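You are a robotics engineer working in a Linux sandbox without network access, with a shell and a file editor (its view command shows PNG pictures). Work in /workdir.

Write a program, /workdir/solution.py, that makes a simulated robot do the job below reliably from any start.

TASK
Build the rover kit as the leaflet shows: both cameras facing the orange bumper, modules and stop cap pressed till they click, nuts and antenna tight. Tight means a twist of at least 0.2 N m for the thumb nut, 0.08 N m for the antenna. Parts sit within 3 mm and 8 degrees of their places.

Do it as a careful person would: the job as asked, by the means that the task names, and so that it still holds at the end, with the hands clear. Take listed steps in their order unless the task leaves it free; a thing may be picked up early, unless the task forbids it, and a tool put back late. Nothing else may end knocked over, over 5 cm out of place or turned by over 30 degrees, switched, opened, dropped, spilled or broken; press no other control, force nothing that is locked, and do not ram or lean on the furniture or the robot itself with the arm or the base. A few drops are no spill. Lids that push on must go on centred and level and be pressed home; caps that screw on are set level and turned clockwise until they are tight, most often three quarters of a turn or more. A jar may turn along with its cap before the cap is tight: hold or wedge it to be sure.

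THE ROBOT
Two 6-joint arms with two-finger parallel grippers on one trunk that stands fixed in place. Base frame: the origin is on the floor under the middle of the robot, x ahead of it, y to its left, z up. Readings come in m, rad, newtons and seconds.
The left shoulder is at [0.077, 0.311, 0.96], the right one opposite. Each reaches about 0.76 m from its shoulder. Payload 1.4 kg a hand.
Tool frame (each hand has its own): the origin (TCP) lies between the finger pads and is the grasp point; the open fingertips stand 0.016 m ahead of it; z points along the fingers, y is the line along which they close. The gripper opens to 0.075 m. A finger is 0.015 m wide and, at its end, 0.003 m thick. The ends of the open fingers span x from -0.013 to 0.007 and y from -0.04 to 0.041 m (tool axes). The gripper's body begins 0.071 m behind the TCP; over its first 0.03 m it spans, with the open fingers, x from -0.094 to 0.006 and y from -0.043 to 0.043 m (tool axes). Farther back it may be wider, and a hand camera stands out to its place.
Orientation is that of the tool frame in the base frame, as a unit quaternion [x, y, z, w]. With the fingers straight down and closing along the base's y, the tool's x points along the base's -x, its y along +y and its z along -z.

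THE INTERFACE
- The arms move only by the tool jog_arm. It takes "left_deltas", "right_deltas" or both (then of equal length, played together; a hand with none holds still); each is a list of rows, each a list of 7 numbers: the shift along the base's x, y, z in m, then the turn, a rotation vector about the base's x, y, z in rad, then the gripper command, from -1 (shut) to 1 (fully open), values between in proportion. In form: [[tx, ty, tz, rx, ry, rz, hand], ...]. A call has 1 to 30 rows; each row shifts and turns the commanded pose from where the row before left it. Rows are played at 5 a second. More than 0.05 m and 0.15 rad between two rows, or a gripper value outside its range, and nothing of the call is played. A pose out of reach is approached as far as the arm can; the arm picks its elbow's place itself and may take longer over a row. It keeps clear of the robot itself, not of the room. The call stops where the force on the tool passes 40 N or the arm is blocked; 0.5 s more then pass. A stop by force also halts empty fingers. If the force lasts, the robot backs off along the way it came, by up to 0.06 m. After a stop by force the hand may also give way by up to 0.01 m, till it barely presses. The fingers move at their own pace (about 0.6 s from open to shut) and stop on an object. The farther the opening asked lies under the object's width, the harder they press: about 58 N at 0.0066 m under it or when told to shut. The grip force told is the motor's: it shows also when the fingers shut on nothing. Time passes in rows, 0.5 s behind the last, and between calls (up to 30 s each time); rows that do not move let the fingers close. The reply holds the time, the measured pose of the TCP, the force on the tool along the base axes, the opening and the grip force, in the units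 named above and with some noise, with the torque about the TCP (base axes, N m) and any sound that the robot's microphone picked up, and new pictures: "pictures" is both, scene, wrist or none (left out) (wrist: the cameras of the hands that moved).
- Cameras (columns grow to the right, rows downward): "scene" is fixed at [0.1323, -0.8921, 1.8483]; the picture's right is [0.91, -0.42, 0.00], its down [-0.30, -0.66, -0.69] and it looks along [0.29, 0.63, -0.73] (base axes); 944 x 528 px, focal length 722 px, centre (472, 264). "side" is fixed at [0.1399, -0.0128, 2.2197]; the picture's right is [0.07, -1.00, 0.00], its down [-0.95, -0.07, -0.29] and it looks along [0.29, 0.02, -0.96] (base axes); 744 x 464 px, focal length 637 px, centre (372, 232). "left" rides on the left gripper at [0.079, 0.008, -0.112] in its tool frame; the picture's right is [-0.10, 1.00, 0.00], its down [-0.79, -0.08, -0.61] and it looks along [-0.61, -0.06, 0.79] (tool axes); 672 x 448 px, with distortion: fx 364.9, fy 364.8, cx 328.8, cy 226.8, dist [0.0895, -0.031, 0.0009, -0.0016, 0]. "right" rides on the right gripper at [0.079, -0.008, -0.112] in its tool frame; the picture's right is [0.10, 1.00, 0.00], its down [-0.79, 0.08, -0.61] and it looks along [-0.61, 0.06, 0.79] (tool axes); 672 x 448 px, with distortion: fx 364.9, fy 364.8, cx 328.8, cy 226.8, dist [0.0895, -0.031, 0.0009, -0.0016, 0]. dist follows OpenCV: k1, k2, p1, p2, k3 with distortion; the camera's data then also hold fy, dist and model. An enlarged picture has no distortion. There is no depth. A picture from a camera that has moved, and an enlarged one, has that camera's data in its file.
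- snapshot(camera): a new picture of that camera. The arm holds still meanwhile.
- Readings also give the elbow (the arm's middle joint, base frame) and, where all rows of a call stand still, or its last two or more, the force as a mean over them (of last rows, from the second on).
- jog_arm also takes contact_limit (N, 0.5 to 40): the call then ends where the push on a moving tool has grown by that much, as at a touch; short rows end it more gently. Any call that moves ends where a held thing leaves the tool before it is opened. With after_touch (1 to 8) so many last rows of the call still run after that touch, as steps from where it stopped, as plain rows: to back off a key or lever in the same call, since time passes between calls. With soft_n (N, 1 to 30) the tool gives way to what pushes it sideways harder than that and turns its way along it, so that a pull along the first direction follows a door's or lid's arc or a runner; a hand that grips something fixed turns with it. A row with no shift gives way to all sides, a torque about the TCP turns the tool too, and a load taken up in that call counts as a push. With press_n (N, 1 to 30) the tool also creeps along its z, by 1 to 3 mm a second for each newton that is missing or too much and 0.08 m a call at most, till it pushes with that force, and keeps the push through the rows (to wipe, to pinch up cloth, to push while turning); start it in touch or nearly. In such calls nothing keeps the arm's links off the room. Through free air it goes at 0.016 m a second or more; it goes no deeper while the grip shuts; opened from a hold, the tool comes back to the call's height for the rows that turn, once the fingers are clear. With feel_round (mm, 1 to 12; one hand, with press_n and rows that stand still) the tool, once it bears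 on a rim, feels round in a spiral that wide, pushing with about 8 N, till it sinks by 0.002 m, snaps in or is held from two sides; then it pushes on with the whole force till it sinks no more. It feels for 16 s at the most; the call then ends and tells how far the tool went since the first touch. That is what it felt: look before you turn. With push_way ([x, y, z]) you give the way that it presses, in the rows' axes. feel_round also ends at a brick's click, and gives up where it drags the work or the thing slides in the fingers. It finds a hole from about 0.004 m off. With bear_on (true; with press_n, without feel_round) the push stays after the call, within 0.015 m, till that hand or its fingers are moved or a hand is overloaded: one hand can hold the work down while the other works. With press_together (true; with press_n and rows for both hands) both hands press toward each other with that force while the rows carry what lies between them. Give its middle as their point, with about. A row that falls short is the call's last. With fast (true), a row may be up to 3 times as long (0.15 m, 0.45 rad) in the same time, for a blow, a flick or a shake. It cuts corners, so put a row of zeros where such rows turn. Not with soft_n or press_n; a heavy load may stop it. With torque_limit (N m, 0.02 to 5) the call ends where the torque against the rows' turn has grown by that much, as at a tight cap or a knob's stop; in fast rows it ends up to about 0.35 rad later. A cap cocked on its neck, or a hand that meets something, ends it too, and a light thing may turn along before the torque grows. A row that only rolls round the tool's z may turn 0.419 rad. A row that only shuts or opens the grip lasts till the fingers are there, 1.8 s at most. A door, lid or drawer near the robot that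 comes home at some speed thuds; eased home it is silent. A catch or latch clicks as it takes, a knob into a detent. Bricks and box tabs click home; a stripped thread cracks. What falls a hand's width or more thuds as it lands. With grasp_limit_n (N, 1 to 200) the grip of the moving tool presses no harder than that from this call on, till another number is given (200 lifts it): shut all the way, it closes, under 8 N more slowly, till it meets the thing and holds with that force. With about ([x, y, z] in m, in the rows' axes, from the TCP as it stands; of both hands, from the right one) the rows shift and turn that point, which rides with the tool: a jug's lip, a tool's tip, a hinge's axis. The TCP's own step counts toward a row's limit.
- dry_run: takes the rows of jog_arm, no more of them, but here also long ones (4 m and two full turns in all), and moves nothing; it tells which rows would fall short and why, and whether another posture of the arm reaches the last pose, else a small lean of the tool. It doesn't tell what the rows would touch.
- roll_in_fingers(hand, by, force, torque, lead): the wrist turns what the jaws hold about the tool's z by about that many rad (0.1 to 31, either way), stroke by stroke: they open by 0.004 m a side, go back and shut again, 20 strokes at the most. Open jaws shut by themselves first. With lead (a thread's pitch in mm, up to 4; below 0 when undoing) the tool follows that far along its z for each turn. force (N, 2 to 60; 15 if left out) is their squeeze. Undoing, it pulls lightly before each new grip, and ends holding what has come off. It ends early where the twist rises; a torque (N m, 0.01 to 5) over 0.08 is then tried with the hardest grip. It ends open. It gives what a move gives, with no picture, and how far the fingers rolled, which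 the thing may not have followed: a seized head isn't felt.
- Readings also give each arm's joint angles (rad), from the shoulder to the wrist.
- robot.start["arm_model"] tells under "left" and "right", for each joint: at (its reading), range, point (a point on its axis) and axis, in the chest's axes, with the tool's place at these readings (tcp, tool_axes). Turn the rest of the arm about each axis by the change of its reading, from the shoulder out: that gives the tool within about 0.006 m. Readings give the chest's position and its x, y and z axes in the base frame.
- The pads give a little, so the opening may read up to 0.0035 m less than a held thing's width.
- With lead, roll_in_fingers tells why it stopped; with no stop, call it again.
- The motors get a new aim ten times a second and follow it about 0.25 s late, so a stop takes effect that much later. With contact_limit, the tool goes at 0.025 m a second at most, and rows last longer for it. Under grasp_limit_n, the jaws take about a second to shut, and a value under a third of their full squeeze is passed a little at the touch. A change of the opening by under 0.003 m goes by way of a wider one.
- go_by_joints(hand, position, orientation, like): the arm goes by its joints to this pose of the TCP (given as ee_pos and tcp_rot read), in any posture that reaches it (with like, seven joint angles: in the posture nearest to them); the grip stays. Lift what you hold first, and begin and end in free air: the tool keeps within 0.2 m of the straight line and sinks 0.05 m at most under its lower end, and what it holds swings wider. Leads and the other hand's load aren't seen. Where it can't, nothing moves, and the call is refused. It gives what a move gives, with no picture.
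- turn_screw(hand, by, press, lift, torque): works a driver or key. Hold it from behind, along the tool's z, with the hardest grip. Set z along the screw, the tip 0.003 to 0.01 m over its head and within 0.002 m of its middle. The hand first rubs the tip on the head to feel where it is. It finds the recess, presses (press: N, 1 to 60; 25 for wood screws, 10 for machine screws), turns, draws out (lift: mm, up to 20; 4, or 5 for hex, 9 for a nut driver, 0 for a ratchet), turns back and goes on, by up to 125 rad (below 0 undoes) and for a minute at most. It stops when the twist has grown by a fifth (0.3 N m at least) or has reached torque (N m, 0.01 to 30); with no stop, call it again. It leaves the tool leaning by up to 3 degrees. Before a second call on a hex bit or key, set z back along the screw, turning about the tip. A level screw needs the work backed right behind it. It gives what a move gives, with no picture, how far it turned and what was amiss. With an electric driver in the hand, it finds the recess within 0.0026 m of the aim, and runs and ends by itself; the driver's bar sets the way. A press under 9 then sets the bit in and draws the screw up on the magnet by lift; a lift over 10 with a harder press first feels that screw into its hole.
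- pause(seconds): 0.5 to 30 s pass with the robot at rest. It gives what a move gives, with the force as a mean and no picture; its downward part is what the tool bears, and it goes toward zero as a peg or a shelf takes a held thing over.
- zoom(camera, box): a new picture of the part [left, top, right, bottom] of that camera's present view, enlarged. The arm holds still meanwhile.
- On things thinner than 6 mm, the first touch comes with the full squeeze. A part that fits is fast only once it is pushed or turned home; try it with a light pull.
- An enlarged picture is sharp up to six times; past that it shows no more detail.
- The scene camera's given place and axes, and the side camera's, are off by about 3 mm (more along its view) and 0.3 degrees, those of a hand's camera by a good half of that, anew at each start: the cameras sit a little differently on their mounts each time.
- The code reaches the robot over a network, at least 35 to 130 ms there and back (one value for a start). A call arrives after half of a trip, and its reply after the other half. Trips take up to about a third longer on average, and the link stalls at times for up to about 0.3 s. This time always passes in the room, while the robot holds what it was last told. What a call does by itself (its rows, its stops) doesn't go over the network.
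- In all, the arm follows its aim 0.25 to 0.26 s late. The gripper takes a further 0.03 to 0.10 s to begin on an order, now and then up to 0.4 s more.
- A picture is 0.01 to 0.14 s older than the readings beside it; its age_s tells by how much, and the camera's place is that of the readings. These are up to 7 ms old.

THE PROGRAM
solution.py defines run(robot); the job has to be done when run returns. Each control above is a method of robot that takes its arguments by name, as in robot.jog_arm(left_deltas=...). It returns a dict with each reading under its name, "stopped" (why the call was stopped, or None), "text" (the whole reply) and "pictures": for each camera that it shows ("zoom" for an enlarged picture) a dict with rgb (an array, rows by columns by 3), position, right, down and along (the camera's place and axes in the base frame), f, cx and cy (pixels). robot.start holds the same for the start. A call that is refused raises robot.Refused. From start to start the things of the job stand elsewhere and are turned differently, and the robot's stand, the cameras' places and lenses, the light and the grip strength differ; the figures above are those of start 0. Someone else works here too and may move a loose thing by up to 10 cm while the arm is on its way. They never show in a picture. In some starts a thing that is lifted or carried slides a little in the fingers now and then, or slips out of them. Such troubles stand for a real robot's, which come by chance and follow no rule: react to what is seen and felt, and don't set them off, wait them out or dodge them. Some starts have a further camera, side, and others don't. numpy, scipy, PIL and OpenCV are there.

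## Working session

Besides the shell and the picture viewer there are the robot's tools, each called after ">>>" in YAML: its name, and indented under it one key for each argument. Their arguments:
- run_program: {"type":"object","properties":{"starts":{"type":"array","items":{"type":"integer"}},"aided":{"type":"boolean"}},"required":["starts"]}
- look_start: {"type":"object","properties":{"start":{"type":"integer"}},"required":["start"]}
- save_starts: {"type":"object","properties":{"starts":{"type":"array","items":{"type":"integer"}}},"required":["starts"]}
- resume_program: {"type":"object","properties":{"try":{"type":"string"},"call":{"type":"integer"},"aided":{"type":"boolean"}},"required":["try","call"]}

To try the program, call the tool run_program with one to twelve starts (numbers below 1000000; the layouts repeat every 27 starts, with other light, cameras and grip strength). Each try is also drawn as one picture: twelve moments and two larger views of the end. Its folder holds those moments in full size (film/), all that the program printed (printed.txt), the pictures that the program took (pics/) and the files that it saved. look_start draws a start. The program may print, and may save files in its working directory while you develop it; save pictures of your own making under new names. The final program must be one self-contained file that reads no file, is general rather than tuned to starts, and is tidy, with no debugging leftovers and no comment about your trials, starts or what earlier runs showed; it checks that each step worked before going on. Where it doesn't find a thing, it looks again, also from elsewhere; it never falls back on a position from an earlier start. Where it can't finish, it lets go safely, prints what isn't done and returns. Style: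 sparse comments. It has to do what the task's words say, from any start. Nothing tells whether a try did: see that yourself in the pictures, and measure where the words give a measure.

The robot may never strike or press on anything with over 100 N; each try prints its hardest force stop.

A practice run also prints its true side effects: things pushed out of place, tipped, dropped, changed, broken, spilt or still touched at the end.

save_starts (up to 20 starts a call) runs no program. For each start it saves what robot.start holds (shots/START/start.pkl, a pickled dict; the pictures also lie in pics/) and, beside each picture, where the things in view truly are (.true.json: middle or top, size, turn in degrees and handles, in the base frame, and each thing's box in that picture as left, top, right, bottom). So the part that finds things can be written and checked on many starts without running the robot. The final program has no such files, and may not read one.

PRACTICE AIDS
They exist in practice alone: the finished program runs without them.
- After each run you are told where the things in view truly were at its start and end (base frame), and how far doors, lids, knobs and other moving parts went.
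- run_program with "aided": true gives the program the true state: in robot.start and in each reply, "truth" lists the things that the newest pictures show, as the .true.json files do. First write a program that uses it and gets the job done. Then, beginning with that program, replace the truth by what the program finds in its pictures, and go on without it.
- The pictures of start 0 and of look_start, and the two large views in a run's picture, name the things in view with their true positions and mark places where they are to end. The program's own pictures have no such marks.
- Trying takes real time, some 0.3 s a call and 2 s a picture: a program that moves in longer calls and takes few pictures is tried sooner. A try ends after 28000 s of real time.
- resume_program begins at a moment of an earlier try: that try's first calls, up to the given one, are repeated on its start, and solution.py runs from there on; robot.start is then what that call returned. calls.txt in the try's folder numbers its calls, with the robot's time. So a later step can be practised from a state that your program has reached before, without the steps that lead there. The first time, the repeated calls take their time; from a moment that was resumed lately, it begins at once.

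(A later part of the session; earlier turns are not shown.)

>>> run_program:
  starts: [0]

```text
start 0: the program ran to its end; ended at 365 s after 302 calls; force stops 0; side effects: none; picture: runs/011_start0/film.png
truly, at the start (base frame, m): rover base middle [0.635, 0.035, 0.82], turned -88.0 degrees; short spacer middle [0.468, 0.217, 0.766], turned -91.0 degrees; long spacer middle [0.466, 0.083, 0.773], turned -91.0 degrees; short spacer middle [0.467, 0.173, 0.766], turned -91.0 degrees; long spacer middle [0.465, 0.038, 0.773], turned -91.0 degrees; short spacer middle [0.466, 0.128, 0.766], turned -91.0 degrees; long spacer middle [0.464, -0.007, 0.773], turned -91.0 degrees; plywood deck middle [0.694, 0.268, 0.764], turned -87.0 degrees; top deck middle [0.677, -0.204, 0.767], turned -89.0 degrees; rover battery middle [0.482, 0.305, 0.753], turned -94.0 degrees; rover computer middle [0.611, 0.434, 0.753], turned -78.0 degrees; camera mast middle [0.462, -0.105, 0.799], turned -91.0 degrees; motor driver middle [0.517, 0.421, 0.752], turned -72.0 degrees; stereo camera middle [0.451, -0.23, 0.753], turned -113.0 degrees; thumb nut middle [0.466, -0.328, 0.748], turned 163.0 degrees; thumb nut middle [0.514, -0.376, 0.748], turned -170.0 degrees
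truly, at the end (base frame, m): rover base middle [0.602, 0.037, 0.82], turned -60.0 degrees; short spacer middle [0.67, 0.076, 0.808], turned -64.0 degrees; long spacer middle [0.465, 0.083, 0.773], turned -91.0 degrees; short spacer middle [0.62, -0.038, 0.808], turned -67.0 degrees; long spacer middle [0.465, 0.038, 0.773], turned -91.0 degrees; short spacer middle [0.546, 0.09, 0.808], turned -47.0 degrees; long spacer middle [0.464, -0.007, 0.773], turned -91.0 degrees; plywood deck middle [0.603, 0.037, 0.835], turned -60.0 degrees; top deck middle [0.677, -0.204, 0.767], turned -89.0 degrees; rover battery middle [0.572, 0.02, 0.803], turned -60.0 degrees; rover computer middle [0.611, 0.434, 0.753], turned -78.0 degrees; camera mast middle [0.462, -0.105, 0.799], turned -91.0 degrees; motor driver middle [0.628, 0.052, 0.803], turned -60.0 degrees; stereo camera middle [0.547, 0.005, 0.844], turned -60.0 degrees; thumb nut middle [0.466, -0.328, 0.748], turned 163.0 degrees; thumb nut middle [0.514, -0.376, 0.748], turned -170.0 degrees
 x1 base 0.72/398 stere 0.73/272 | moved -0.2 -0.8 -0.1 -0.1 0.0 0.1 | off -2.1 -0.6 9.6 -0.1 0.1 0.2
264/312     r move n 1 err -1.6 -0.9 -1.3 -0.1 0.3 -0.0 w 23.3
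266/312   track v[265, 266] x1 base 0.73/399 stere 0.76/272 | moved 0.2 0.0 0.7 0.0 -0.1 -0.1 | off -1.6 -0.9 9.4 -0.1 0.2 -0.1
267/314     r move n 1 err -0.8 -0.5 -1.6 0.1 0.3 0.0 w 23.3
269/314   track v[268, 269] x1 base 0.72/398 stere 0.75/272 | moved 0.0 0.1 0.8 0.0 -0.1 -0.1 | off -0.9 -0.4 9.2 0.2 0.2 -0.0
270/316     r move n 1 err 0.6 0.4 0.7 0.1 -0.2 0.0 w 23.3
272/316   track v[271, 272] x1 base 0.72/387 stere 0.75/272 | moved -0.1 -0.6 -0.4 0.0 0.1 -0.1 | off 0.5 -0.2 10.3 0.1 -0.1 -0.1
273/318     r move n 1 err 0.4 -0.1 -0.2 0.1 -0.0 -0.1 w 23.3
275/318   track v[274, 275] x1 base 0.72/393 stere 0.76/271 | moved 0.1 -0.1 0.4 -0.0 -0.0 -0.0 | off 0.4 -0.2 10.2 0.0 -0.1 -0.1
276/320    >> jog_arm ['heard: snap']
276/320     r move n 5 err -0.4 -0.2 -1.3 0.1 -0.1 0.3 push [ 0.  0. -1.] F [1.5, 0.9, 4.9] w 23.3
278/320   track v[277, 278] x1 base 0.71/381 plywo 0.41/460 batte 0.46/15 stere 0.75/224 | moved -0.1 0.2 0.4 0.0 0.0 -0.1 | off -0.5 0.0 -1.0 0.1 -0.1 0.2
279/323     r move n 2 err 0.4 0.6 0.3 -0.1 -0.0 0.1 push [ 0.  0. -0.] F [-7.8, -5.6, -0.4] w 23.3
280/324     r move n 3 err -0.3 -0.2 0.3 -0.1 -0.2 0.0 push [ 0  0 -2] F [2.3, 1.7, 0.7] w 23.3
281/325     r move n 3 err 0.1 -0.5 -0.6 -0.4 0.2 0.2 push [ 0  0 -4] F [-0.2, 0.3, 3.4] w 23.3
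282/326     r move n 3 err -0.2 -1.3 -1.7 -0.4 -0.1 0.1 push [ 0  0 -7] F [2.7, 0.2, 5.9] w 23.3
283/327     r move n 2 err 0.5 0.9 1.8 0.4 -0.3 0.1 push [0. 0. 0.] F [0.5, 0.9, 1.7] w 23.3
284/328     r grip w 32.2 0.0
285/330     r move n 4 err 3.9 2.4 13.0 1.0 -1.5 -0.0 w 32.2
287/330   track v[286, 287] x1 base 0.71/429 stere 0.79/313 | moved -0.2 0.4 -0.0 -0.1 -0.2 -0.2 | off 0.3 -0.1 0.1 -0.1 -0.6 0.0
287/330 ==== checkpoint shift2
288/343     r move n 18 err 1.8 0.4 6.3 -0.0 -0.6 0.4 w 32.2
289/346     l move n 11 err 3.3 -3.5 2.1 0.1 -0.1 -0.1 w 23.7
290/346   track v[290] x1 base 0.71/280 | moved -0.1 -0.0 0.0 -0.0 0.0 -0.1
291/348     l move n 4 err -2.1 -0.8 -1.5 0.2 0.2 -0.0 w 23.7
292/352     r move n 15 err -1.6 -0.4 -3.3 -0.0 0.3 -0.4 w 24.4
293/352   track v[293] x1 base 0.76/277 | moved -0.2 0.6 0.0 0.0 0.0 0.1
294/355     r move n 4 err 2.1 -0.4 2.2 0.2 -0.6 -0.2 w 24.4
302/365   track v[301, 302] x1 base 0.71/558 | moved 0.8 -0.5 0.0 -0.0 0.0 -1.6
302/365 base off 0.2 -2.6 0.0 -0.0 0.0 -5.4
302/365 ==== checkpoint end
```

View /workdir/runs/011_start0/film.png

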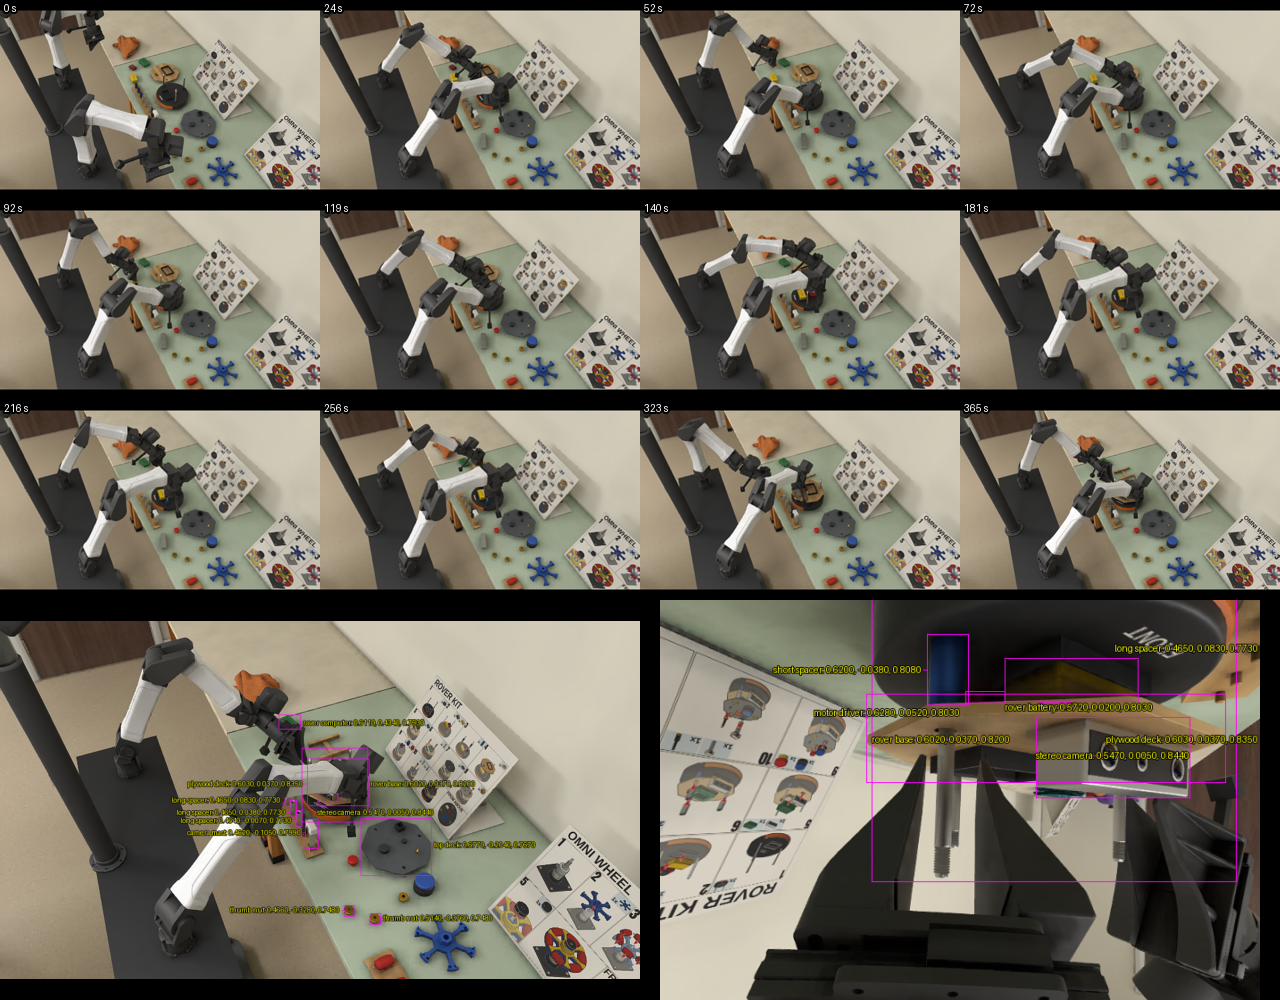

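```bash
cd /workdir; sed -n 1,135p runs/011_start0/printed.txt | cut -c1-170
```

```text
1/3     l move n 11 err 0.6 0.2 -1.0 -0.1 -0.0 0.2 w 75.1
2/3   look v[2] x1 base 0.63/290
3/8     l move n 13 err -0.2 -1.4 -0.2 0.1 -0.0 0.0 w 75.1
4/8   look v[4] x1 base 0.69/468
5/12     r move n 11 err 0.3 -0.8 -0.1 0.0 0.1 0.1 w 75.0
6/12   look v[6] x1 base 0.70/313
7/17     r move n 15 err -1.3 1.3 0.2 -0.0 0.1 -0.4 w 75.0
8/17   look v[8] x1 base 0.71/469 rack 0.28/57
8/17 ==== checkpoint shift1
9/24     l move n 6 err -0.5 0.8 -0.5 -0.0 0.3 -0.5 w 23.6
10/24   track v[10] x1 base 0.71/655 | moved 0.1 0.1 0.0 -0.0 -0.0 0.0
11/26     l move n 4 err 0.4 0.1 1.7 -0.1 -0.3 -0.1 w 23.6
12/27     r move n 5 err -2.9 -0.0 -2.9 -0.3 0.5 0.4 w 23.7
13/27   track v[13] x1 base 0.73/499 | moved -0.4 -0.4 0.0 0.0 -0.0 0.0
14/29     r move n 4 err 2.1 0.3 1.9 0.5 -0.5 -0.0 w 23.7
24/40   track v[23, 24] x1 base 0.72/1175 | moved 1.1 -1.6 0.0 0.0 -0.0 0.7
24/40 base off -0.5 -4.8 0.0 0.0 -0.0 1.2
24/40 ==== checkpoint driver
24/40 PLAN driver 1.00 left tilt 44 head 18 0.2s
25/45     l move n 13 err -0.6 1.2 -1.4 0.0 0.2 0.2 w 63.6
26/45   track v[26] x1 drive 0.86/79 | moved 0.2 -0.5 -0.0 0.0 -0.0 -0.0
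27/48     l move n 4 err -1.6 -0.1 -0.9 0.4 0.2 0.1 w 63.6
28/48   track v[28] x1 drive 0.84/74 | moved 0.3 -0.1 -0.0 -0.0 -0.0 -0.1
29/49     l move n 3 err -0.7 -0.3 -0.1 0.1 0.1 0.0 w 63.6
30/50     l grip w 49.1 58.2
31/52     l move n 5 err -0.7 -0.1 0.7 -0.0 -0.0 0.1 w 49.1
32/52   track v[32] x1 drive 0.85/65 | moved 0.8 0.3 -0.4 0.0 -0.2 0.3
33/54     r move n 3 err 1.0 -0.4 1.8 0.0 -0.4 0.2 w 23.6
34/60     l move n 18 err 1.2 1.7 -0.3 -0.2 0.1 0.5 w 49.1
36/60   track v[35, 36] x1 base 0.71/583 top d 0.01/18 drive 0.70/118 | moved 0.2 0.1 -1.5 -0.2 0.5 0.2 | off 1.3 1.7 29.6 -0.5 0.6 0.7
37/61     l move n 2 err 0.1 -0.1 4.2 0.0 0.1 -0.1 w 49.1
39/61   track v[38, 39] x1 base 0.74/569 drive 0.82/118 | moved -0.4 -0.4 -0.2 0.2 0.2 -0.1 | off -0.3 -0.4 25.4 0.2 0.3 -0.2
40/63     l move n 3 err -0.9 0.0 -3.8 0.1 0.1 -0.2 w 49.1
42/63   track v[41, 42] x1 base 0.73/564 drive 0.83/121 | moved -0.2 -0.2 0.0 0.1 0.2 -0.0 | off -1.1 -0.2 10.7 0.2 0.3 -0.2
43/65     l move n 1 err -0.6 -0.1 -0.7 0.1 0.1 -0.2 w 49.1
45/65   track v[44, 45] x1 base 0.75/552 drive 0.83/121 | moved -0.2 0.0 0.1 0.0 0.0 -0.0 | off -0.8 -0.1 10.1 0.2 0.1 -0.2
46/66     l move n 1 err -0.4 0.1 -2.2 0.1 -0.0 0.1 w 49.1
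48/66   track v[47, 48] x1 base 0.75/539 drive 0.81/121 | moved -0.1 -0.0 -0.6 0.0 0.1 -0.0 | off -0.5 0.1 6.6 0.1 0.1 0.1
49/68     l move n 1 err 0.5 0.3 0.6 0.2 -0.0 -0.1 w 49.1
51/68   track v[50, 51] x1 base 0.66/543 drive 0.80/121 | moved -0.2 0.3 -0.9 -0.0 0.1 0.0 | off 0.3 0.6 9.2 0.1 0.1 -0.1
52/69     l move n 1 err 0.3 0.1 -0.3 -0.1 0.1 0.1 w 49.1
54/69   track v[53, 54] x1 base 0.71/547 drive 0.84/120 | moved -0.0 -0.2 -0.2 -0.0 0.1 -0.0 | off 0.2 -0.1 9.0 -0.2 0.2 0.0
55/72    >> jog_arm ['heard: snap']
55/72     l move n 5 err -0.6 -0.4 -0.2 0.2 -0.1 -0.1 push [ 0.  0. -1.] F [7.1, -1.1, 1.7] w 49.1
57/72   track v[56, 57] x1 base 0.73/503 drive 0.81/120 | moved 0.3 0.1 0.0 0.0 0.6 0.1 | off -0.3 -0.2 -0.2 0.2 0.5 -0.1
58/73     l move n 2 err -0.3 -0.1 0.4 0.1 0.2 -0.1 push [ 0.  0. -0.] F [3.3, -0.9, -0.9] w 49.1
59/74     l move n 3 err -0.8 -0.3 -0.5 0.0 0.4 -0.2 push [ 0  0 -2] F [0.7, 1.4, 0.6] w 49.1
60/76     l move n 3 err -1.2 -0.4 -1.4 -0.0 0.5 -0.2 push [ 0  0 -4] F [1.3, -0.3, 3.8] w 49.1
61/77     l move n 3 err -1.7 -0.1 -2.6 0.1 0.6 -0.2 push [ 0  0 -7] F [2.4, -0.5, 4.9] w 49.1
62/78     l move n 2 err 1.0 -0.6 2.2 -0.3 -0.5 -0.0 push [0. 0. 0.] F [1.7, 0.0, 0.6] w 49.1
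63/79     l grip w 57.9 0.1
64/80     l move n 4 err 1.1 -1.9 1.2 -0.4 -0.4 -0.3 w 57.9
66/80   track v[65, 66] x1 base 0.77/504 drive 0.84/145 | moved 0.4 0.6 0.3 0.0 0.6 -0.1 | off -0.3 -0.2 -0.1 -0.2 0.7 -0.4
66/80 ==== checkpoint battery
66/80 PLAN battery 1.00 left tilt 44 head -4 0.2s
67/87     l move n 15 err 0.8 1.6 2.6 0.1 -0.6 -0.1 w 74.8
68/87   track v[68] x1 base 0.77/43 batte 0.78/121 | moved 0.5 0.6 0.0 -0.0 0.0 0.2
69/89     l move n 5 err -0.1 -0.8 0.0 -0.2 -0.1 -0.2 w 74.8
70/89   track v[70] x1 base 0.58/34 batte 0.73/115 | moved 0.2 -0.0 -0.0 -0.0 -0.0 0.2
71/91     l move n 3 err -0.5 -0.3 -0.7 -0.1 0.3 -0.1 w 74.8
72/92     l grip w 69.9 58.0
73/94     l move n 5 err -5.9 -0.1 -5.8 -0.0 1.6 0.0 w 69.9
74/94   track v[74] x1 base 0.68/40 batte 0.67/112 | moved 0.5 0.1 -0.3 -0.3 -1.2 -0.7
75/100     l move n 16 err -1.1 5.5 -4.3 0.4 0.6 0.6 w 69.9
77/100   track v[76, 77] x1 base 0.72/852 batte 0.73/175 | moved -1.1 -2.2 -0.3 -0.1 -0.4 -1.1 | off -2.6 3.6 30.6 0.3 0.3 -0.5
78/102     l move n 2 err -0.5 -1.1 -0.7 0.3 -0.1 -0.1 w 69.9
80/102   track v[79, 80] x1 base 0.73/743 batte 0.67/163 | moved 0.2 0.9 -0.3 -0.0 0.1 0.2 | off -0.3 -0.0 24.2 0.2 0.1 0.1
81/104     l move n 2 err -0.8 -1.0 0.1 0.0 0.4 -0.2 w 69.9
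83/104   track v[82, 83] x1 base 0.73/687 batte 0.68/166 | moved 0.0 -0.1 -0.2 -0.0 0.1 0.0 | off -1.0 -1.0 18.1 -0.0 0.4 -0.2
84/106     l move n 1 err -0.6 0.1 0.4 -0.1 0.2 0.0 w 69.9
86/106   track v[85, 86] x1 base 0.76/642 batte 0.68/166 | moved 0.1 -0.3 -0.2 0.0 0.1 0.0 | off -0.7 -0.2 15.3 -0.1 0.3 0.0
87/107     l move n 1 err -0.0 0.6 -0.7 0.1 -0.1 -0.1 w 69.9
89/107   track v[88, 89] x1 base 0.76/615 batte 0.69/166 | moved -0.2 -0.3 0.1 -0.1 -0.0 -0.0 | off -0.2 0.4 12.6 0.1 -0.1 -0.1
90/110     l move n 5 err 0.8 -0.4 -1.0 0.1 -0.0 -0.2 push [ 0.  0. -1.] F [-2.6, 1.1, 0.2] w 69.9
92/110   track v[91, 92] x1 base 0.77/561 batte 0.71/103 | moved -0.4 -0.1 0.2 -0.0 -0.1 0.0 | off 0.4 -0.4 1.4 0.0 -0.1 -0.1
93/112     l move n 2 err 0.3 -0.7 1.6 -0.1 -0.2 -0.2 push [ 0.  0. -0.] F [-1.8, 0.9, -0.6] w 69.9
94/113     l move n 3 err -0.1 -0.5 0.7 0.0 -0.0 -0.2 push [ 0  0 -2] F [-1.0, 0.0, 1.9] w 69.9
95/114     l move n 3 err -0.3 -0.5 -0.1 -0.1 0.0 -0.3 push [ 0  0 -4] F [-1.1, -0.5, 4.1] w 69.9
96/115     l move n 3 err -1.1 -0.9 -1.1 -0.3 0.5 -0.4 push [ 0  0 -7] F [-1.2, 0.5, 6.9] w 69.9
97/116     l move n 2 err 1.4 0.1 2.9 -0.1 -0.3 0.1 push [0. 0. 0.] F [1.3, -1.1, -1.4] w 69.9
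98/117     l grip w 75.0 0.1
99/118     l move n 4 err 4.8 -2.8 7.8 -0.8 -1.2 -0.1 w 75.0
101/118   track v[100, 101] x1 base 0.76/717 batte 0.73/143 | moved -0.7 0.8 -0.2 -0.3 -0.4 0.3 | off -0.4 -0.2 1.6 -0.8 -0.2 -0.0
101/118 ==== checkpoint s0
101/118 PLAN short spacer 0.70 left tilt 55 head -11 0.8s
102/123     l move n 10 err 5.6 -0.2 5.7 -0.2 -0.8 0.3 w 32.2
103/123   track v[103] x1 base 0.58/278 short 0.85/55 | moved 0.2 -0.2 -0.0 0.0 -0.0 0.0
104/126     l move n 5 err 0.7 -0.0 1.7 0.0 -0.7 0.2 w 32.2
105/126   track v[105] x1 base 0.63/251 short 0.84/70 | moved -0.1 0.0 -0.0 0.0 0.0 -0.0
106/127     l move n 3 err -1.4 -0.4 -1.2 -0.1 0.2 -0.4 w 32.2
107/128     l move n 1 err -1.0 0.3 -0.1 -0.1 0.1 0.2 w 32.2
108/129     l grip w 16.7 58.2
109/131     l move n 5 err -1.0 0.4 -0.9 -0.0 0.1 0.0 w 16.7
110/131   track v[110] x1 base 0.62/281 short 0.83/70 | moved 0.6 -0.5 -0.0 -1.1 -0.4 0.1
111/133     r move n 5 err 0.0 -0.4 -0.2 -0.4 -0.0 -0.2 w 23.6
112/138     l move n 15 err -1.6 2.4 3.5 -0.1 -0.0 0.2 w 16.7
114/138   track v[113, 114] x1 base 0.71/21 short 0.81/107 | moved -0.9 -1.0 0.5 0.0 0.2 -0.0 | off -2.4 1.3 140.7 -0.1 0.2 0.1
115/140     l move n 3 err -0.6 0.1 -5.5 0.2 0.7 0.0 w 16.7
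117/140   track v[116, 117] x1 base 0.76/57 short 0.81/106 | moved -0.1 0.1 -0.2 -0.1 0.0 0.1 | off -1.1 0.3 120.9 0.1 0.7 0.1
118/142     l move n 1 err -0.0 -0.4 -2.9 0.3 0.2 -0.1 w 16.7
120/142   track v[119, 120] x1 base 0.79/66 short 0.81/105 | moved 0.2 0.5 -0.0 -0.0 0.1 0.1 | off 0.0 0.2 116.7 0.3 0.3 0.0
121/144     l move n 6 err -0.5 -0.1 -6.5 0.2 0.3 -0.1 push [ 0.  0. -1.] F [0.0, -0.1, -0.3] w 16.7
123/144   track v[122, 123] x1 base 0.80/64 short 0.81/107 | moved 0.2 0.1 -0.3 -0.1 -0.1 0.1 | off -0.4 0.1 96.9 0.1 0.3 0.0
124/149     l move n 18 err 0.3 -0.4 1.2 0.3 0.3 0.0 push [ 0.  0. -0.] F [-2.3, 0.6, 2.3] w 16.7
125/150     l move n 3 err -0.3 -0.6 1.1 0.0 0.3 0.0 push [ 0.   0.  -1.5] F [1.7, -0.9, 0.8] w 16.7
126/151     l move n 2 err 0.5 0.1 -0.2 0.3 0.2 -0.0 push [0. 0. 0.] F [-8.3, 2.9, 3.1] w 16.7
127/152     l grip w 25.7 0.1
128/154     l move n 4 err 3.1 -2.1 3.6 -0.1 -0.3 -0.3 w 25.7
130/154   track v[129, 130] x1 base 0.77/123 short 0.82/90 | moved -0.1 0.3 0.1 -0.3 -0.4 0.1 | off -0.2 0.1 1.0 0.0 0.1 0.1
130/154 ==== checkpoint s1
130/154 PLAN short spacer 0.83 left tilt 44 head -17 1.3s
131/162     l move n 16 err 1.7 -1.0 -0.0 -0.1 0.2 -0.1 w 32.0
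132/162   track v[132] x1 base 0.67/184 short 0.85/66 | moved 0.2 -0.2 -0.0 -0.0 -0.0 0.0
133/164     l move n 4 err 0.6 -0.3 0.3 -0.1 0.1 -0.1 w 32.0
134/164   track v[134] x1 base 0.55/189 short 0.82/65 | moved 0.1 0.1 0.0 -0.0 -0.0 -0.0
135/166     l move n 3 err 0.3 -0.4 -0.4 0.1 -0.2 -0.0 w 32.0
136/167     l grip w 16.8 58.5
137/169     l move n 5 err 0.3 -0.4 2.0 -0.1 -0.4 0.0 w 16.8
138/169   track v[138] x1 base 0.42/223 short 0.83/55 | moved -0.1 0.5 -0.2 0.0 0.0 -0.0
139/172     r move n 5 err 1.2 -0.9 3.5 0.3 -0.0 -0.2 w 23.6
140/175     l move n 12 err -1.2 2.4 -2.2 0.2 0.4 0.3 w 16.8
142/175   track v[141, 142] x1 base 0.77/122 short 0.81/87 | moved -1.1 0.9 1.2 -0.0 0.1 0.1 | off -2.5 3.4 135.6 0.2 0.5 0.4
143/177     l move n 2 err 1.4 0.0 -0.4 0.1 0.1 0.1 w 16.8
145/177   track v[144, 145] x1 base 0.75/231 short 0.81/89 | moved -1.1 -0.7 0.1 0.0 -0.0 -0.1 | off 0.3 -0.6 126.4 0.1 0.1 0.0
146/179     l move n 2 err 0.2 -0.5 -2.5 0.1 0.1 -0.0 w 16.8
148/179   track v[147, 148] x1 base 0.77/240 short 0.83/88 | moved -0.7 0.1 -1.0 0.1 0.2 -0.0 | off -0.6 -0.3 116.2 0.2 0.2 -0.0
149/181     l move n 1 err -0.5 -0.5 -1.0 0.1 0.2 -0.1 w 16.8
151/181   track v[150, 151] x1 base 0.76/251 short 0.82/88 | moved -0.5 0.3 -0.3 0.1 0.2 0.0 | off -1.1 -0.1 114.9 0.3 0.3 -0.1
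152/182     l move n 1 err -0.4 -0.2 0.7 -0.1 -0.3 -0.0 w 16.8
154/182   track v[153, 154] x1 base 0.78/250 short 0.83/90 | moved -0.5 -0.0 -0.1 -0.1 0.0 -0.0 | off -0.8 -0.3 115.3 -0.1 -0.2 -0.1
155/184     l move n 1 err 0.9 -1.8 5.3 -0.2 -0.2 -0.1 w 16.8
157/184   track v[156, 157] x1 base 0.76/265 short 0.82/88 | moved -0.6 0.4 -0.8 0.0 0.2 0.0 | off 0.4 -1.5 119.2 -0.1 -0.0 -0.1
158/186     l move n 1 err 0.8 -0.8 0.9 -0.1 -0.2 -0.0 w 16.8
160/186   track v[159, 160] x1 base 0.78/255 short 0.81/89 | moved -0.9 0.5 -1.3 0.3 0.3 0.0 | off -0.1 -0.4 114.2 0.1 0.2 -0.0
161/188     l move n 5 err -0.7 0.6 -4.5 0.2 0.3 0.1 push [ 0.  0. -1.] F [-6.8, 4.4, -2.8] w 16.8
```

```bash
cd /workdir; sed -n 136,250p runs/011_start0/printed.txt | cut -c1-150 | sed 's/ x1 / /'
```

```text
163/188   track v[162, 163] base 0.74/290 short 0.81/88 | moved 0.3 -0.2 1.2 -0.5 -0.4 0.0 | off -0.6 0.5 100.4 -0.3 -0.2 0.1
164/193     l move n 18 err -0.2 -0.8 2.6 -0.1 -0.2 -0.2 push [ 0.  0. -0.] F [0.4, -0.1, 0.2] w 16.8
165/194     l move n 3 err -0.3 -0.1 0.8 0.0 -0.1 0.1 push [ 0.   0.  -1.5] F [-1.1, 0.9, 2.1] w 16.8
166/195     l move n 2 err 0.7 -0.5 1.0 -0.2 -0.3 -0.0 push [0. 0. 0.] F [0.9, -1.8, 0.9] w 16.8
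167/196     l grip w 25.8 0.1
168/198     l move n 4 err 0.7 0.4 0.5 -0.3 -0.2 0.1 w 25.8
170/198   track v[169, 170] base 0.68/326 short 0.75/118 plywo 0.49/32 | moved -0.5 0.5 -0.3 0.1 0.3 0.0 | off 0.1 -0.2 1.5 -0.1 -0.1 0.1
170/198 ==== checkpoint s2
170/198 PLAN short spacer 0.81 left tilt 44 head -23 1.0s
171/205     l move n 11 err -1.1 -2.7 3.0 0.1 -0.4 -0.2 w 31.7
172/205   track v[172] base 0.62/313 short 0.84/66 | moved 0.3 -0.1 -0.0 -0.0 -0.0 0.0
173/207     l move n 5 err -0.0 2.0 0.0 0.0 -0.1 0.2 w 31.7
174/207   track v[174] base 0.54/230 short 0.85/65 | moved 0.2 -0.1 0.0 -0.0 -0.0 0.0
175/209     l move n 3 err -0.2 0.3 -0.9 -0.3 0.0 -0.1 w 31.7
176/210     l grip w 17.0 57.9
177/212     l move n 5 err -1.2 0.2 -2.8 0.2 0.2 -0.1 w 17.0
178/212   track v[178] base 0.60/288 short 0.83/53 batte 0.45/29 | moved 0.0 0.3 -0.5 -0.3 0.1 0.1
179/216     l move n 10 err -0.9 0.9 1.9 0.1 0.2 0.1 w 17.0
181/216   track v[180, 181] base 0.74/127 short 0.67/89 | moved -0.8 0.2 0.4 -0.2 0.0 -0.0 | off -1.8 1.0 138.9 -0.1 0.2 0.0
182/218     l move n 3 err -0.3 0.1 -1.9 -0.0 0.5 0.0 w 17.0
184/218   track v[183, 184] base 0.75/183 short 0.82/89 | moved -0.9 0.6 -0.0 0.1 0.3 0.0 | off -1.5 0.7 124.7 0.1 0.8 0.0
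185/220     l move n 2 err -0.2 -0.2 -3.1 0.0 0.2 0.0 w 17.0
187/220   track v[186, 187] base 0.75/199 short 0.82/90 | moved -0.7 0.2 -0.5 0.1 0.2 0.0 | off -1.0 0.1 116.1 0.2 0.4 0.0
188/221     l move n 1 err -0.9 -0.1 -2.2 0.1 0.2 -0.0 w 17.0
190/221   track v[189, 190] base 0.76/192 short 0.83/89 | moved -0.2 0.2 -0.5 0.0 0.0 0.0 | off -1.2 0.1 113.4 0.1 0.2 0.0
191/223     l move n 1 err 0.6 -0.4 0.4 -0.0 -0.4 -0.1 w 17.0
193/223   track v[192, 193] base 0.74/200 short 0.76/88 | moved 0.1 -0.1 0.2 -0.1 -0.1 0.1 | off 0.9 -0.6 115.2 -0.1 -0.5 0.0
194/224     l move n 1 err 1.1 -0.3 2.5 -0.1 -0.5 -0.0 w 17.0
196/224   track v[195, 196] base 0.75/198 short 0.82/90 | moved -0.4 -0.2 -0.6 0.0 0.2 0.1 | off 1.0 -0.5 116.7 -0.1 -0.3 0.0
197/226     l move n 1 err -1.5 0.8 -2.6 -0.0 0.5 -0.1 w 17.0
199/226   track v[198, 199] base 0.75/196 short 0.82/89 | moved -0.0 0.4 0.2 0.0 -0.0 0.1 | off -1.8 1.2 112.2 -0.0 0.5 0.0
200/227     l move n 1 err 2.2 -0.8 1.5 0.0 -0.4 0.1 w 17.0
201/229     l move n 6 err 0.9 -0.8 6.8 -0.1 -0.4 -0.1 push [ 0.  0. -1.] F [-2.3, 1.5, 1.6] w 17.0
203/229   track v[202, 203] base 0.76/194 short 0.83/89 | moved -0.0 0.3 0.6 -0.0 -0.0 0.1 | off 1.1 -0.5 111.1 -0.1 -0.5 -0.0
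204/232     l move n 11 err -1.0 -0.0 -5.1 0.3 0.9 -0.0 push [ 0.   0.  -1.5] F [3.8, -1.1, 0.5] w 17.0
206/232   track v[205, 206] base 0.74/208 short 0.82/89 top d 0.43/13 | moved -0.1 0.1 -0.9 0.0 0.2 -0.0 | off -1.6 0.2 97.6 0.4 1.1 -0.0
207/238     l move n 18 err 0.4 0.6 3.4 0.1 0.2 0.0 push [ 0.  0. -0.] F [0.9, -0.4, 0.5] w 17.0
208/239     l move n 3 err -0.8 0.5 1.0 0.0 0.1 -0.0 push [ 0.   0.  -1.5] F [0.7, -0.6, 1.9] w 17.0
209/240     l move n 2 err -0.1 -0.0 0.6 0.0 0.1 0.0 push [0. 0. 0.] F [-0.1, 0.3, -1.1] w 17.0
210/241     l grip w 25.9 0.0
211/242     l move n 4 err 0.2 -0.8 0.4 -0.1 -0.0 -0.1 w 25.9
213/242   track v[212, 213] base 0.69/341 short 0.79/114 | moved 0.1 -0.3 -0.3 0.1 -0.4 -0.0 | off -1.0 0.2 1.2 0.1 -0.2 0.0
213/242 ==== checkpoint ply
213/242 PLAN plywood deck 0.26 left tilt 52 head 2 0.4s
214/248     l move n 12 err 0.5 -1.6 3.3 -0.1 -0.3 -0.3 w 12.7
215/248   track v[215] plywo 0.80/336 | moved 0.2 0.5 -0.0 0.0 -0.0 0.2
216/250     l move n 5 err -0.3 -0.2 0.4 0.1 -0.2 -0.0 w 12.7
217/250   track v[217] plywo 0.80/362 | moved -0.2 -0.1 -0.0 0.0 -0.0 0.2
218/252     l move n 3 err -0.8 1.1 -1.3 0.3 0.3 0.1 w 12.7
219/252     l move n 1 err 1.4 -0.1 1.0 -0.1 -0.4 0.0 w 12.7
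220/253     l move n 1 err -0.5 0.3 -0.4 -0.0 0.3 0.1 w 12.7
221/254     l grip w 2.5 58.0
222/256     l move n 5 err -4.4 -0.0 -11.6 0.1 1.8 -0.1 w 2.5
223/256   track v[223] plywo 0.81/387 | moved 0.5 1.1 0.6 0.3 -0.0 0.3
224/263     l move n 15 err -4.1 3.4 -6.9 0.8 1.1 -0.0 w 2.5
226/263   track v[225, 226] base 0.67/255 plywo 0.77/720 top d 0.49/17 | moved -1.5 -0.4 0.2 0.1 -0.1 -0.2 | off -6.1 3.3 93.7 0.9 1.1 -0.2
227/265     l move n 2 err -2.2 1.1 -3.5 0.3 0.6 0.1 w 2.5
229/265   track v[228, 229] base 0.75/275 plywo 0.79/725 top d 0.41/18 | moved 0.3 -0.3 -0.3 0.1 -0.0 -0.0 | off -2.2 0.9 86.8 0.3 0.6 0.1
230/267     l move n 1 err 0.3 -0.6 -1.7 0.1 0.3 -0.2 w 2.5
232/267   track v[231, 232] base 0.74/285 plywo 0.79/737 top d 0.36/17 | moved 0.4 0.8 0.4 -0.0 0.1 0.1 | off 0.4 0.2 82.4 0.0 0.3 -0.0
233/269     l move n 6 err 0.2 -0.1 5.9 0.3 -0.4 0.1 push [ 0.  0. -1.] F [-0.7, 0.1, 4.9] w 2.5
235/269   track v[234, 235] base 0.73/307 plywo 0.81/749 | moved 0.3 0.4 0.8 -0.3 0.2 -0.0 | off 0.7 0.3 74.2 -0.0 -0.2 0.1
236/274     l move n 11 err -1.1 0.4 -5.1 -0.1 0.6 -0.0 push [ 0.   0.  -1.5] F [8.5, -4.4, -1.2] w 2.5
238/274   track v[237, 238] base 0.69/369 plywo 0.76/784 top d 0.19/14 | moved 0.1 -0.2 -1.7 0.4 0.1 0.1 | off -1.3 0.1 61.1 0.3 0.7 0.1
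239/278     l move n 12 err -0.2 -0.7 0.9 0.2 0.1 0.2 push [ 0.  0. -0.] F [-6.2, 3.2, 1.2] w 2.5
240/279     l move n 3 err -0.2 -0.1 0.4 0.1 0.1 0.0 push [ 0.   0.  -1.5] F [-2.2, -0.8, 5.0] w 2.5
241/280     l move n 2 err 0.4 0.3 0.9 0.1 -0.1 0.1 push [0. 0. 0.] F [-6.4, 2.9, -0.5] w 2.5
242/281     l grip w 7.0 0.0
243/283     l move n 4 err 6.7 -3.1 11.7 -0.8 -1.9 0.2 w 7.0
245/283   track v[244, 245] base 0.72/403 plywo 0.81/760 | moved -0.1 -0.6 0.3 -0.2 -0.1 -0.1 | off 0.1 -0.4 1.5 0.0 -0.1 0.0
245/283 ==== checkpoint stereo
245/283 PLAN stereo camera 1.00 right tilt 44 head 67 0.4s
246/287     r move n 9 err -2.3 -1.1 -1.3 0.1 0.5 0.0 w 37.5
247/287   track v[247] base 0.62/230 long  0.22/13 stere 0.76/97 anten 0.17/18 | moved 0.0 0.3 -0.0 -0.0 0.0 0.4
248/290     r move n 4 err -0.4 0.3 -0.8 0.0 -0.3 0.0 w 37.5
249/290   track v[249] base 0.57/208 short 0.47/38 stere 0.75/102 | moved -0.1 0.1 0.0 0.0 -0.0 -0.1
250/292     r move n 3 err -0.2 0.2 0.6 0.0 0.1 0.1 w 37.5
251/293     r grip w 23.3 57.9
252/295     r move n 5 err -0.9 -0.4 -2.3 -0.2 0.0 -0.0 w 23.3
253/295   track v[253] base 0.60/144 long  0.36/17 short 0.12/14 long  0.37/17 long  0.42/19 mast 0.38/18 stere 0.75/79 | moved -0.9 0.5 -0.5 0.2 -
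254/299     l move n 9 err 2.2 -0.5 5.4 -1.1 -1.1 0.2 w 7.0
255/306     r move n 17 err -1.7 -0.9 -2.4 -0.4 0.5 -0.0 w 23.3
257/306   track v[256, 257] base 0.72/280 stere 0.78/261 | moved 0.2 -1.3 -1.8 -0.7 -0.4 0.1 | off -1.7 -2.2 27.9 -1.2 0.1 0.1
258/309     r move n 2 err -0.2 -0.1 0.3 -0.2 0.0 -0.0 w 23.3
260/309   track v[259, 260] base 0.73/326 stere 0.77/263 | moved -1.0 0.5 -0.2 -0.1 -0.0 0.1 | off -1.3 0.3 22.0 -0.3 0.0 0.1
261/311     r move n 2 err -1.9 0.1 -5.3 -0.0 0.1 0.1 w 23.3
263/311   track v[262, 263] base 0.72/398 stere 0.73/272 | moved -0.2 -0.8 -0.1 -0.1 0.0 0.1 | off -2.1 -0.6 9.6 -0.1 0.1 0.2
264/312     r move n 1 err -1.6 -0.9 -1.3 -0.1 0.3 -0.0 w 23.3
266/312   track v[265, 266] base 0.73/399 stere 0.76/272 | moved 0.2 0.0 0.7 0.0 -0.1 -0.1 | off -1.6 -0.9 9.4 -0.1 0.2 -0.1
267/314     r move n 1 err -0.8 -0.5 -1.6 0.1 0.3 0.0 w 23.3
269/314   track v[268, 269] base 0.72/398 stere 0.75/272 | moved 0.0 0.1 0.8 0.0 -0.1 -0.1 | off -0.9 -0.4 9.2 0.2 0.2 -0.0
270/316     r move n 1 err 0.6 0.4 0.7 0.1 -0.2 0.0 w 23.3
272/316   track v[271, 272] base 0.72/387 stere 0.75/272 | moved -0.1 -0.6 -0.4 0.0 0.1 -0.1 | off 0.5 -0.2 10.3 0.1 -0.1 -0.1
273/318     r move n 1 err 0.4 -0.1 -0.2 0.1 -0.0 -0.1 w 23.3
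275/318   track v[274, 275] base 0.72/393 stere 0.76/271 | moved 0.1 -0.1 0.4 -0.0 -0.0 -0.0 | off 0.4 -0.2 10.2 0.0 -0.1 -0.1
276/320    >> jog_arm ['heard: snap']
276/320     r move n 5 err -0.4 -0.2 -1.3 0.1 -0.1 0.3 push [ 0.  0. -1.] F [1.5, 0.9, 4.9] w 23.3
278/320   track v[277, 278] base 0.71/381 plywo 0.41/460 batte 0.46/15 stere 0.75/224 | moved -0.1 0.2 0.4 0.0 0.0 -0.1 | off -0.5 0.0 -1.0 0.1 -0.
279/323     r move n 2 err 0.4 0.6 0.3 -0.1 -0.0 0.1 push [ 0.  0. -0.] F [-7.8, -5.6, -0.4] w 23.3
280/324     r move n 3 err -0.3 -0.2 0.3 -0.1 -0.2 0.0 push [ 0  0 -2] F [2.3, 1.7, 0.7] w 23.3
281/325     r move n 3 err 0.1 -0.5 -0.6 -0.4 0.2 0.2 push [ 0  0 -4] F [-0.2, 0.3, 3.4] w 23.3
282/326     r move n 3 err -0.2 -1.3 -1.7 -0.4 -0.1 0.1 push [ 0  0 -7] F [2.7, 0.2, 5.9] w 23.3
283/327     r move n 2 err 0.5 0.9 1.8 0.4 -0.3 0.1 push [0. 0. 0.] F [0.5, 0.9, 1.7] w 23.3
284/328     r grip w 32.2 0.0
285/330     r move n 4 err 3.9 2.4 13.0 1.0 -1.5 -0.0 w 32.2
287/330   track v[286, 287] base 0.71/429 stere 0.79/313 | moved -0.2 0.4 -0.0 -0.1 -0.2 -0.2 | off 0.3 -0.1 0.1 -0.1 -0.6 0.0
287/330 ==== checkpoint shift2
288/343     r move n 18 err 1.8 0.4 6.3 -0.0 -0.6 0.4 w 32.2
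289/346     l move n 11 err 3.3 -3.5 2.1 0.1 -0.1 -0.1 w 23.7
290/346   track v[290] base 0.71/280 | moved -0.1 -0.0 0.0 -0.0 0.0 -0.1
291/348     l move n 4 err -2.1 -0.8 -1.5 0.2 0.2 -0.0 w 23.7
292/352     r move n 15 err -1.6 -0.4 -3.3 -0.0 0.3 -0.4 w 24.4
293/352   track v[293] base 0.76/277 | moved -0.2 0.6 0.0 0.0 0.0 0.1
294/355     r move n 4 err 2.1 -0.4 2.2 0.2 -0.6 -0.2 w 24.4
302/365   track v[301, 302] base 0.71/558 | moved 0.8 -0.5 0.0 -0.0 0.0 -1.6
```

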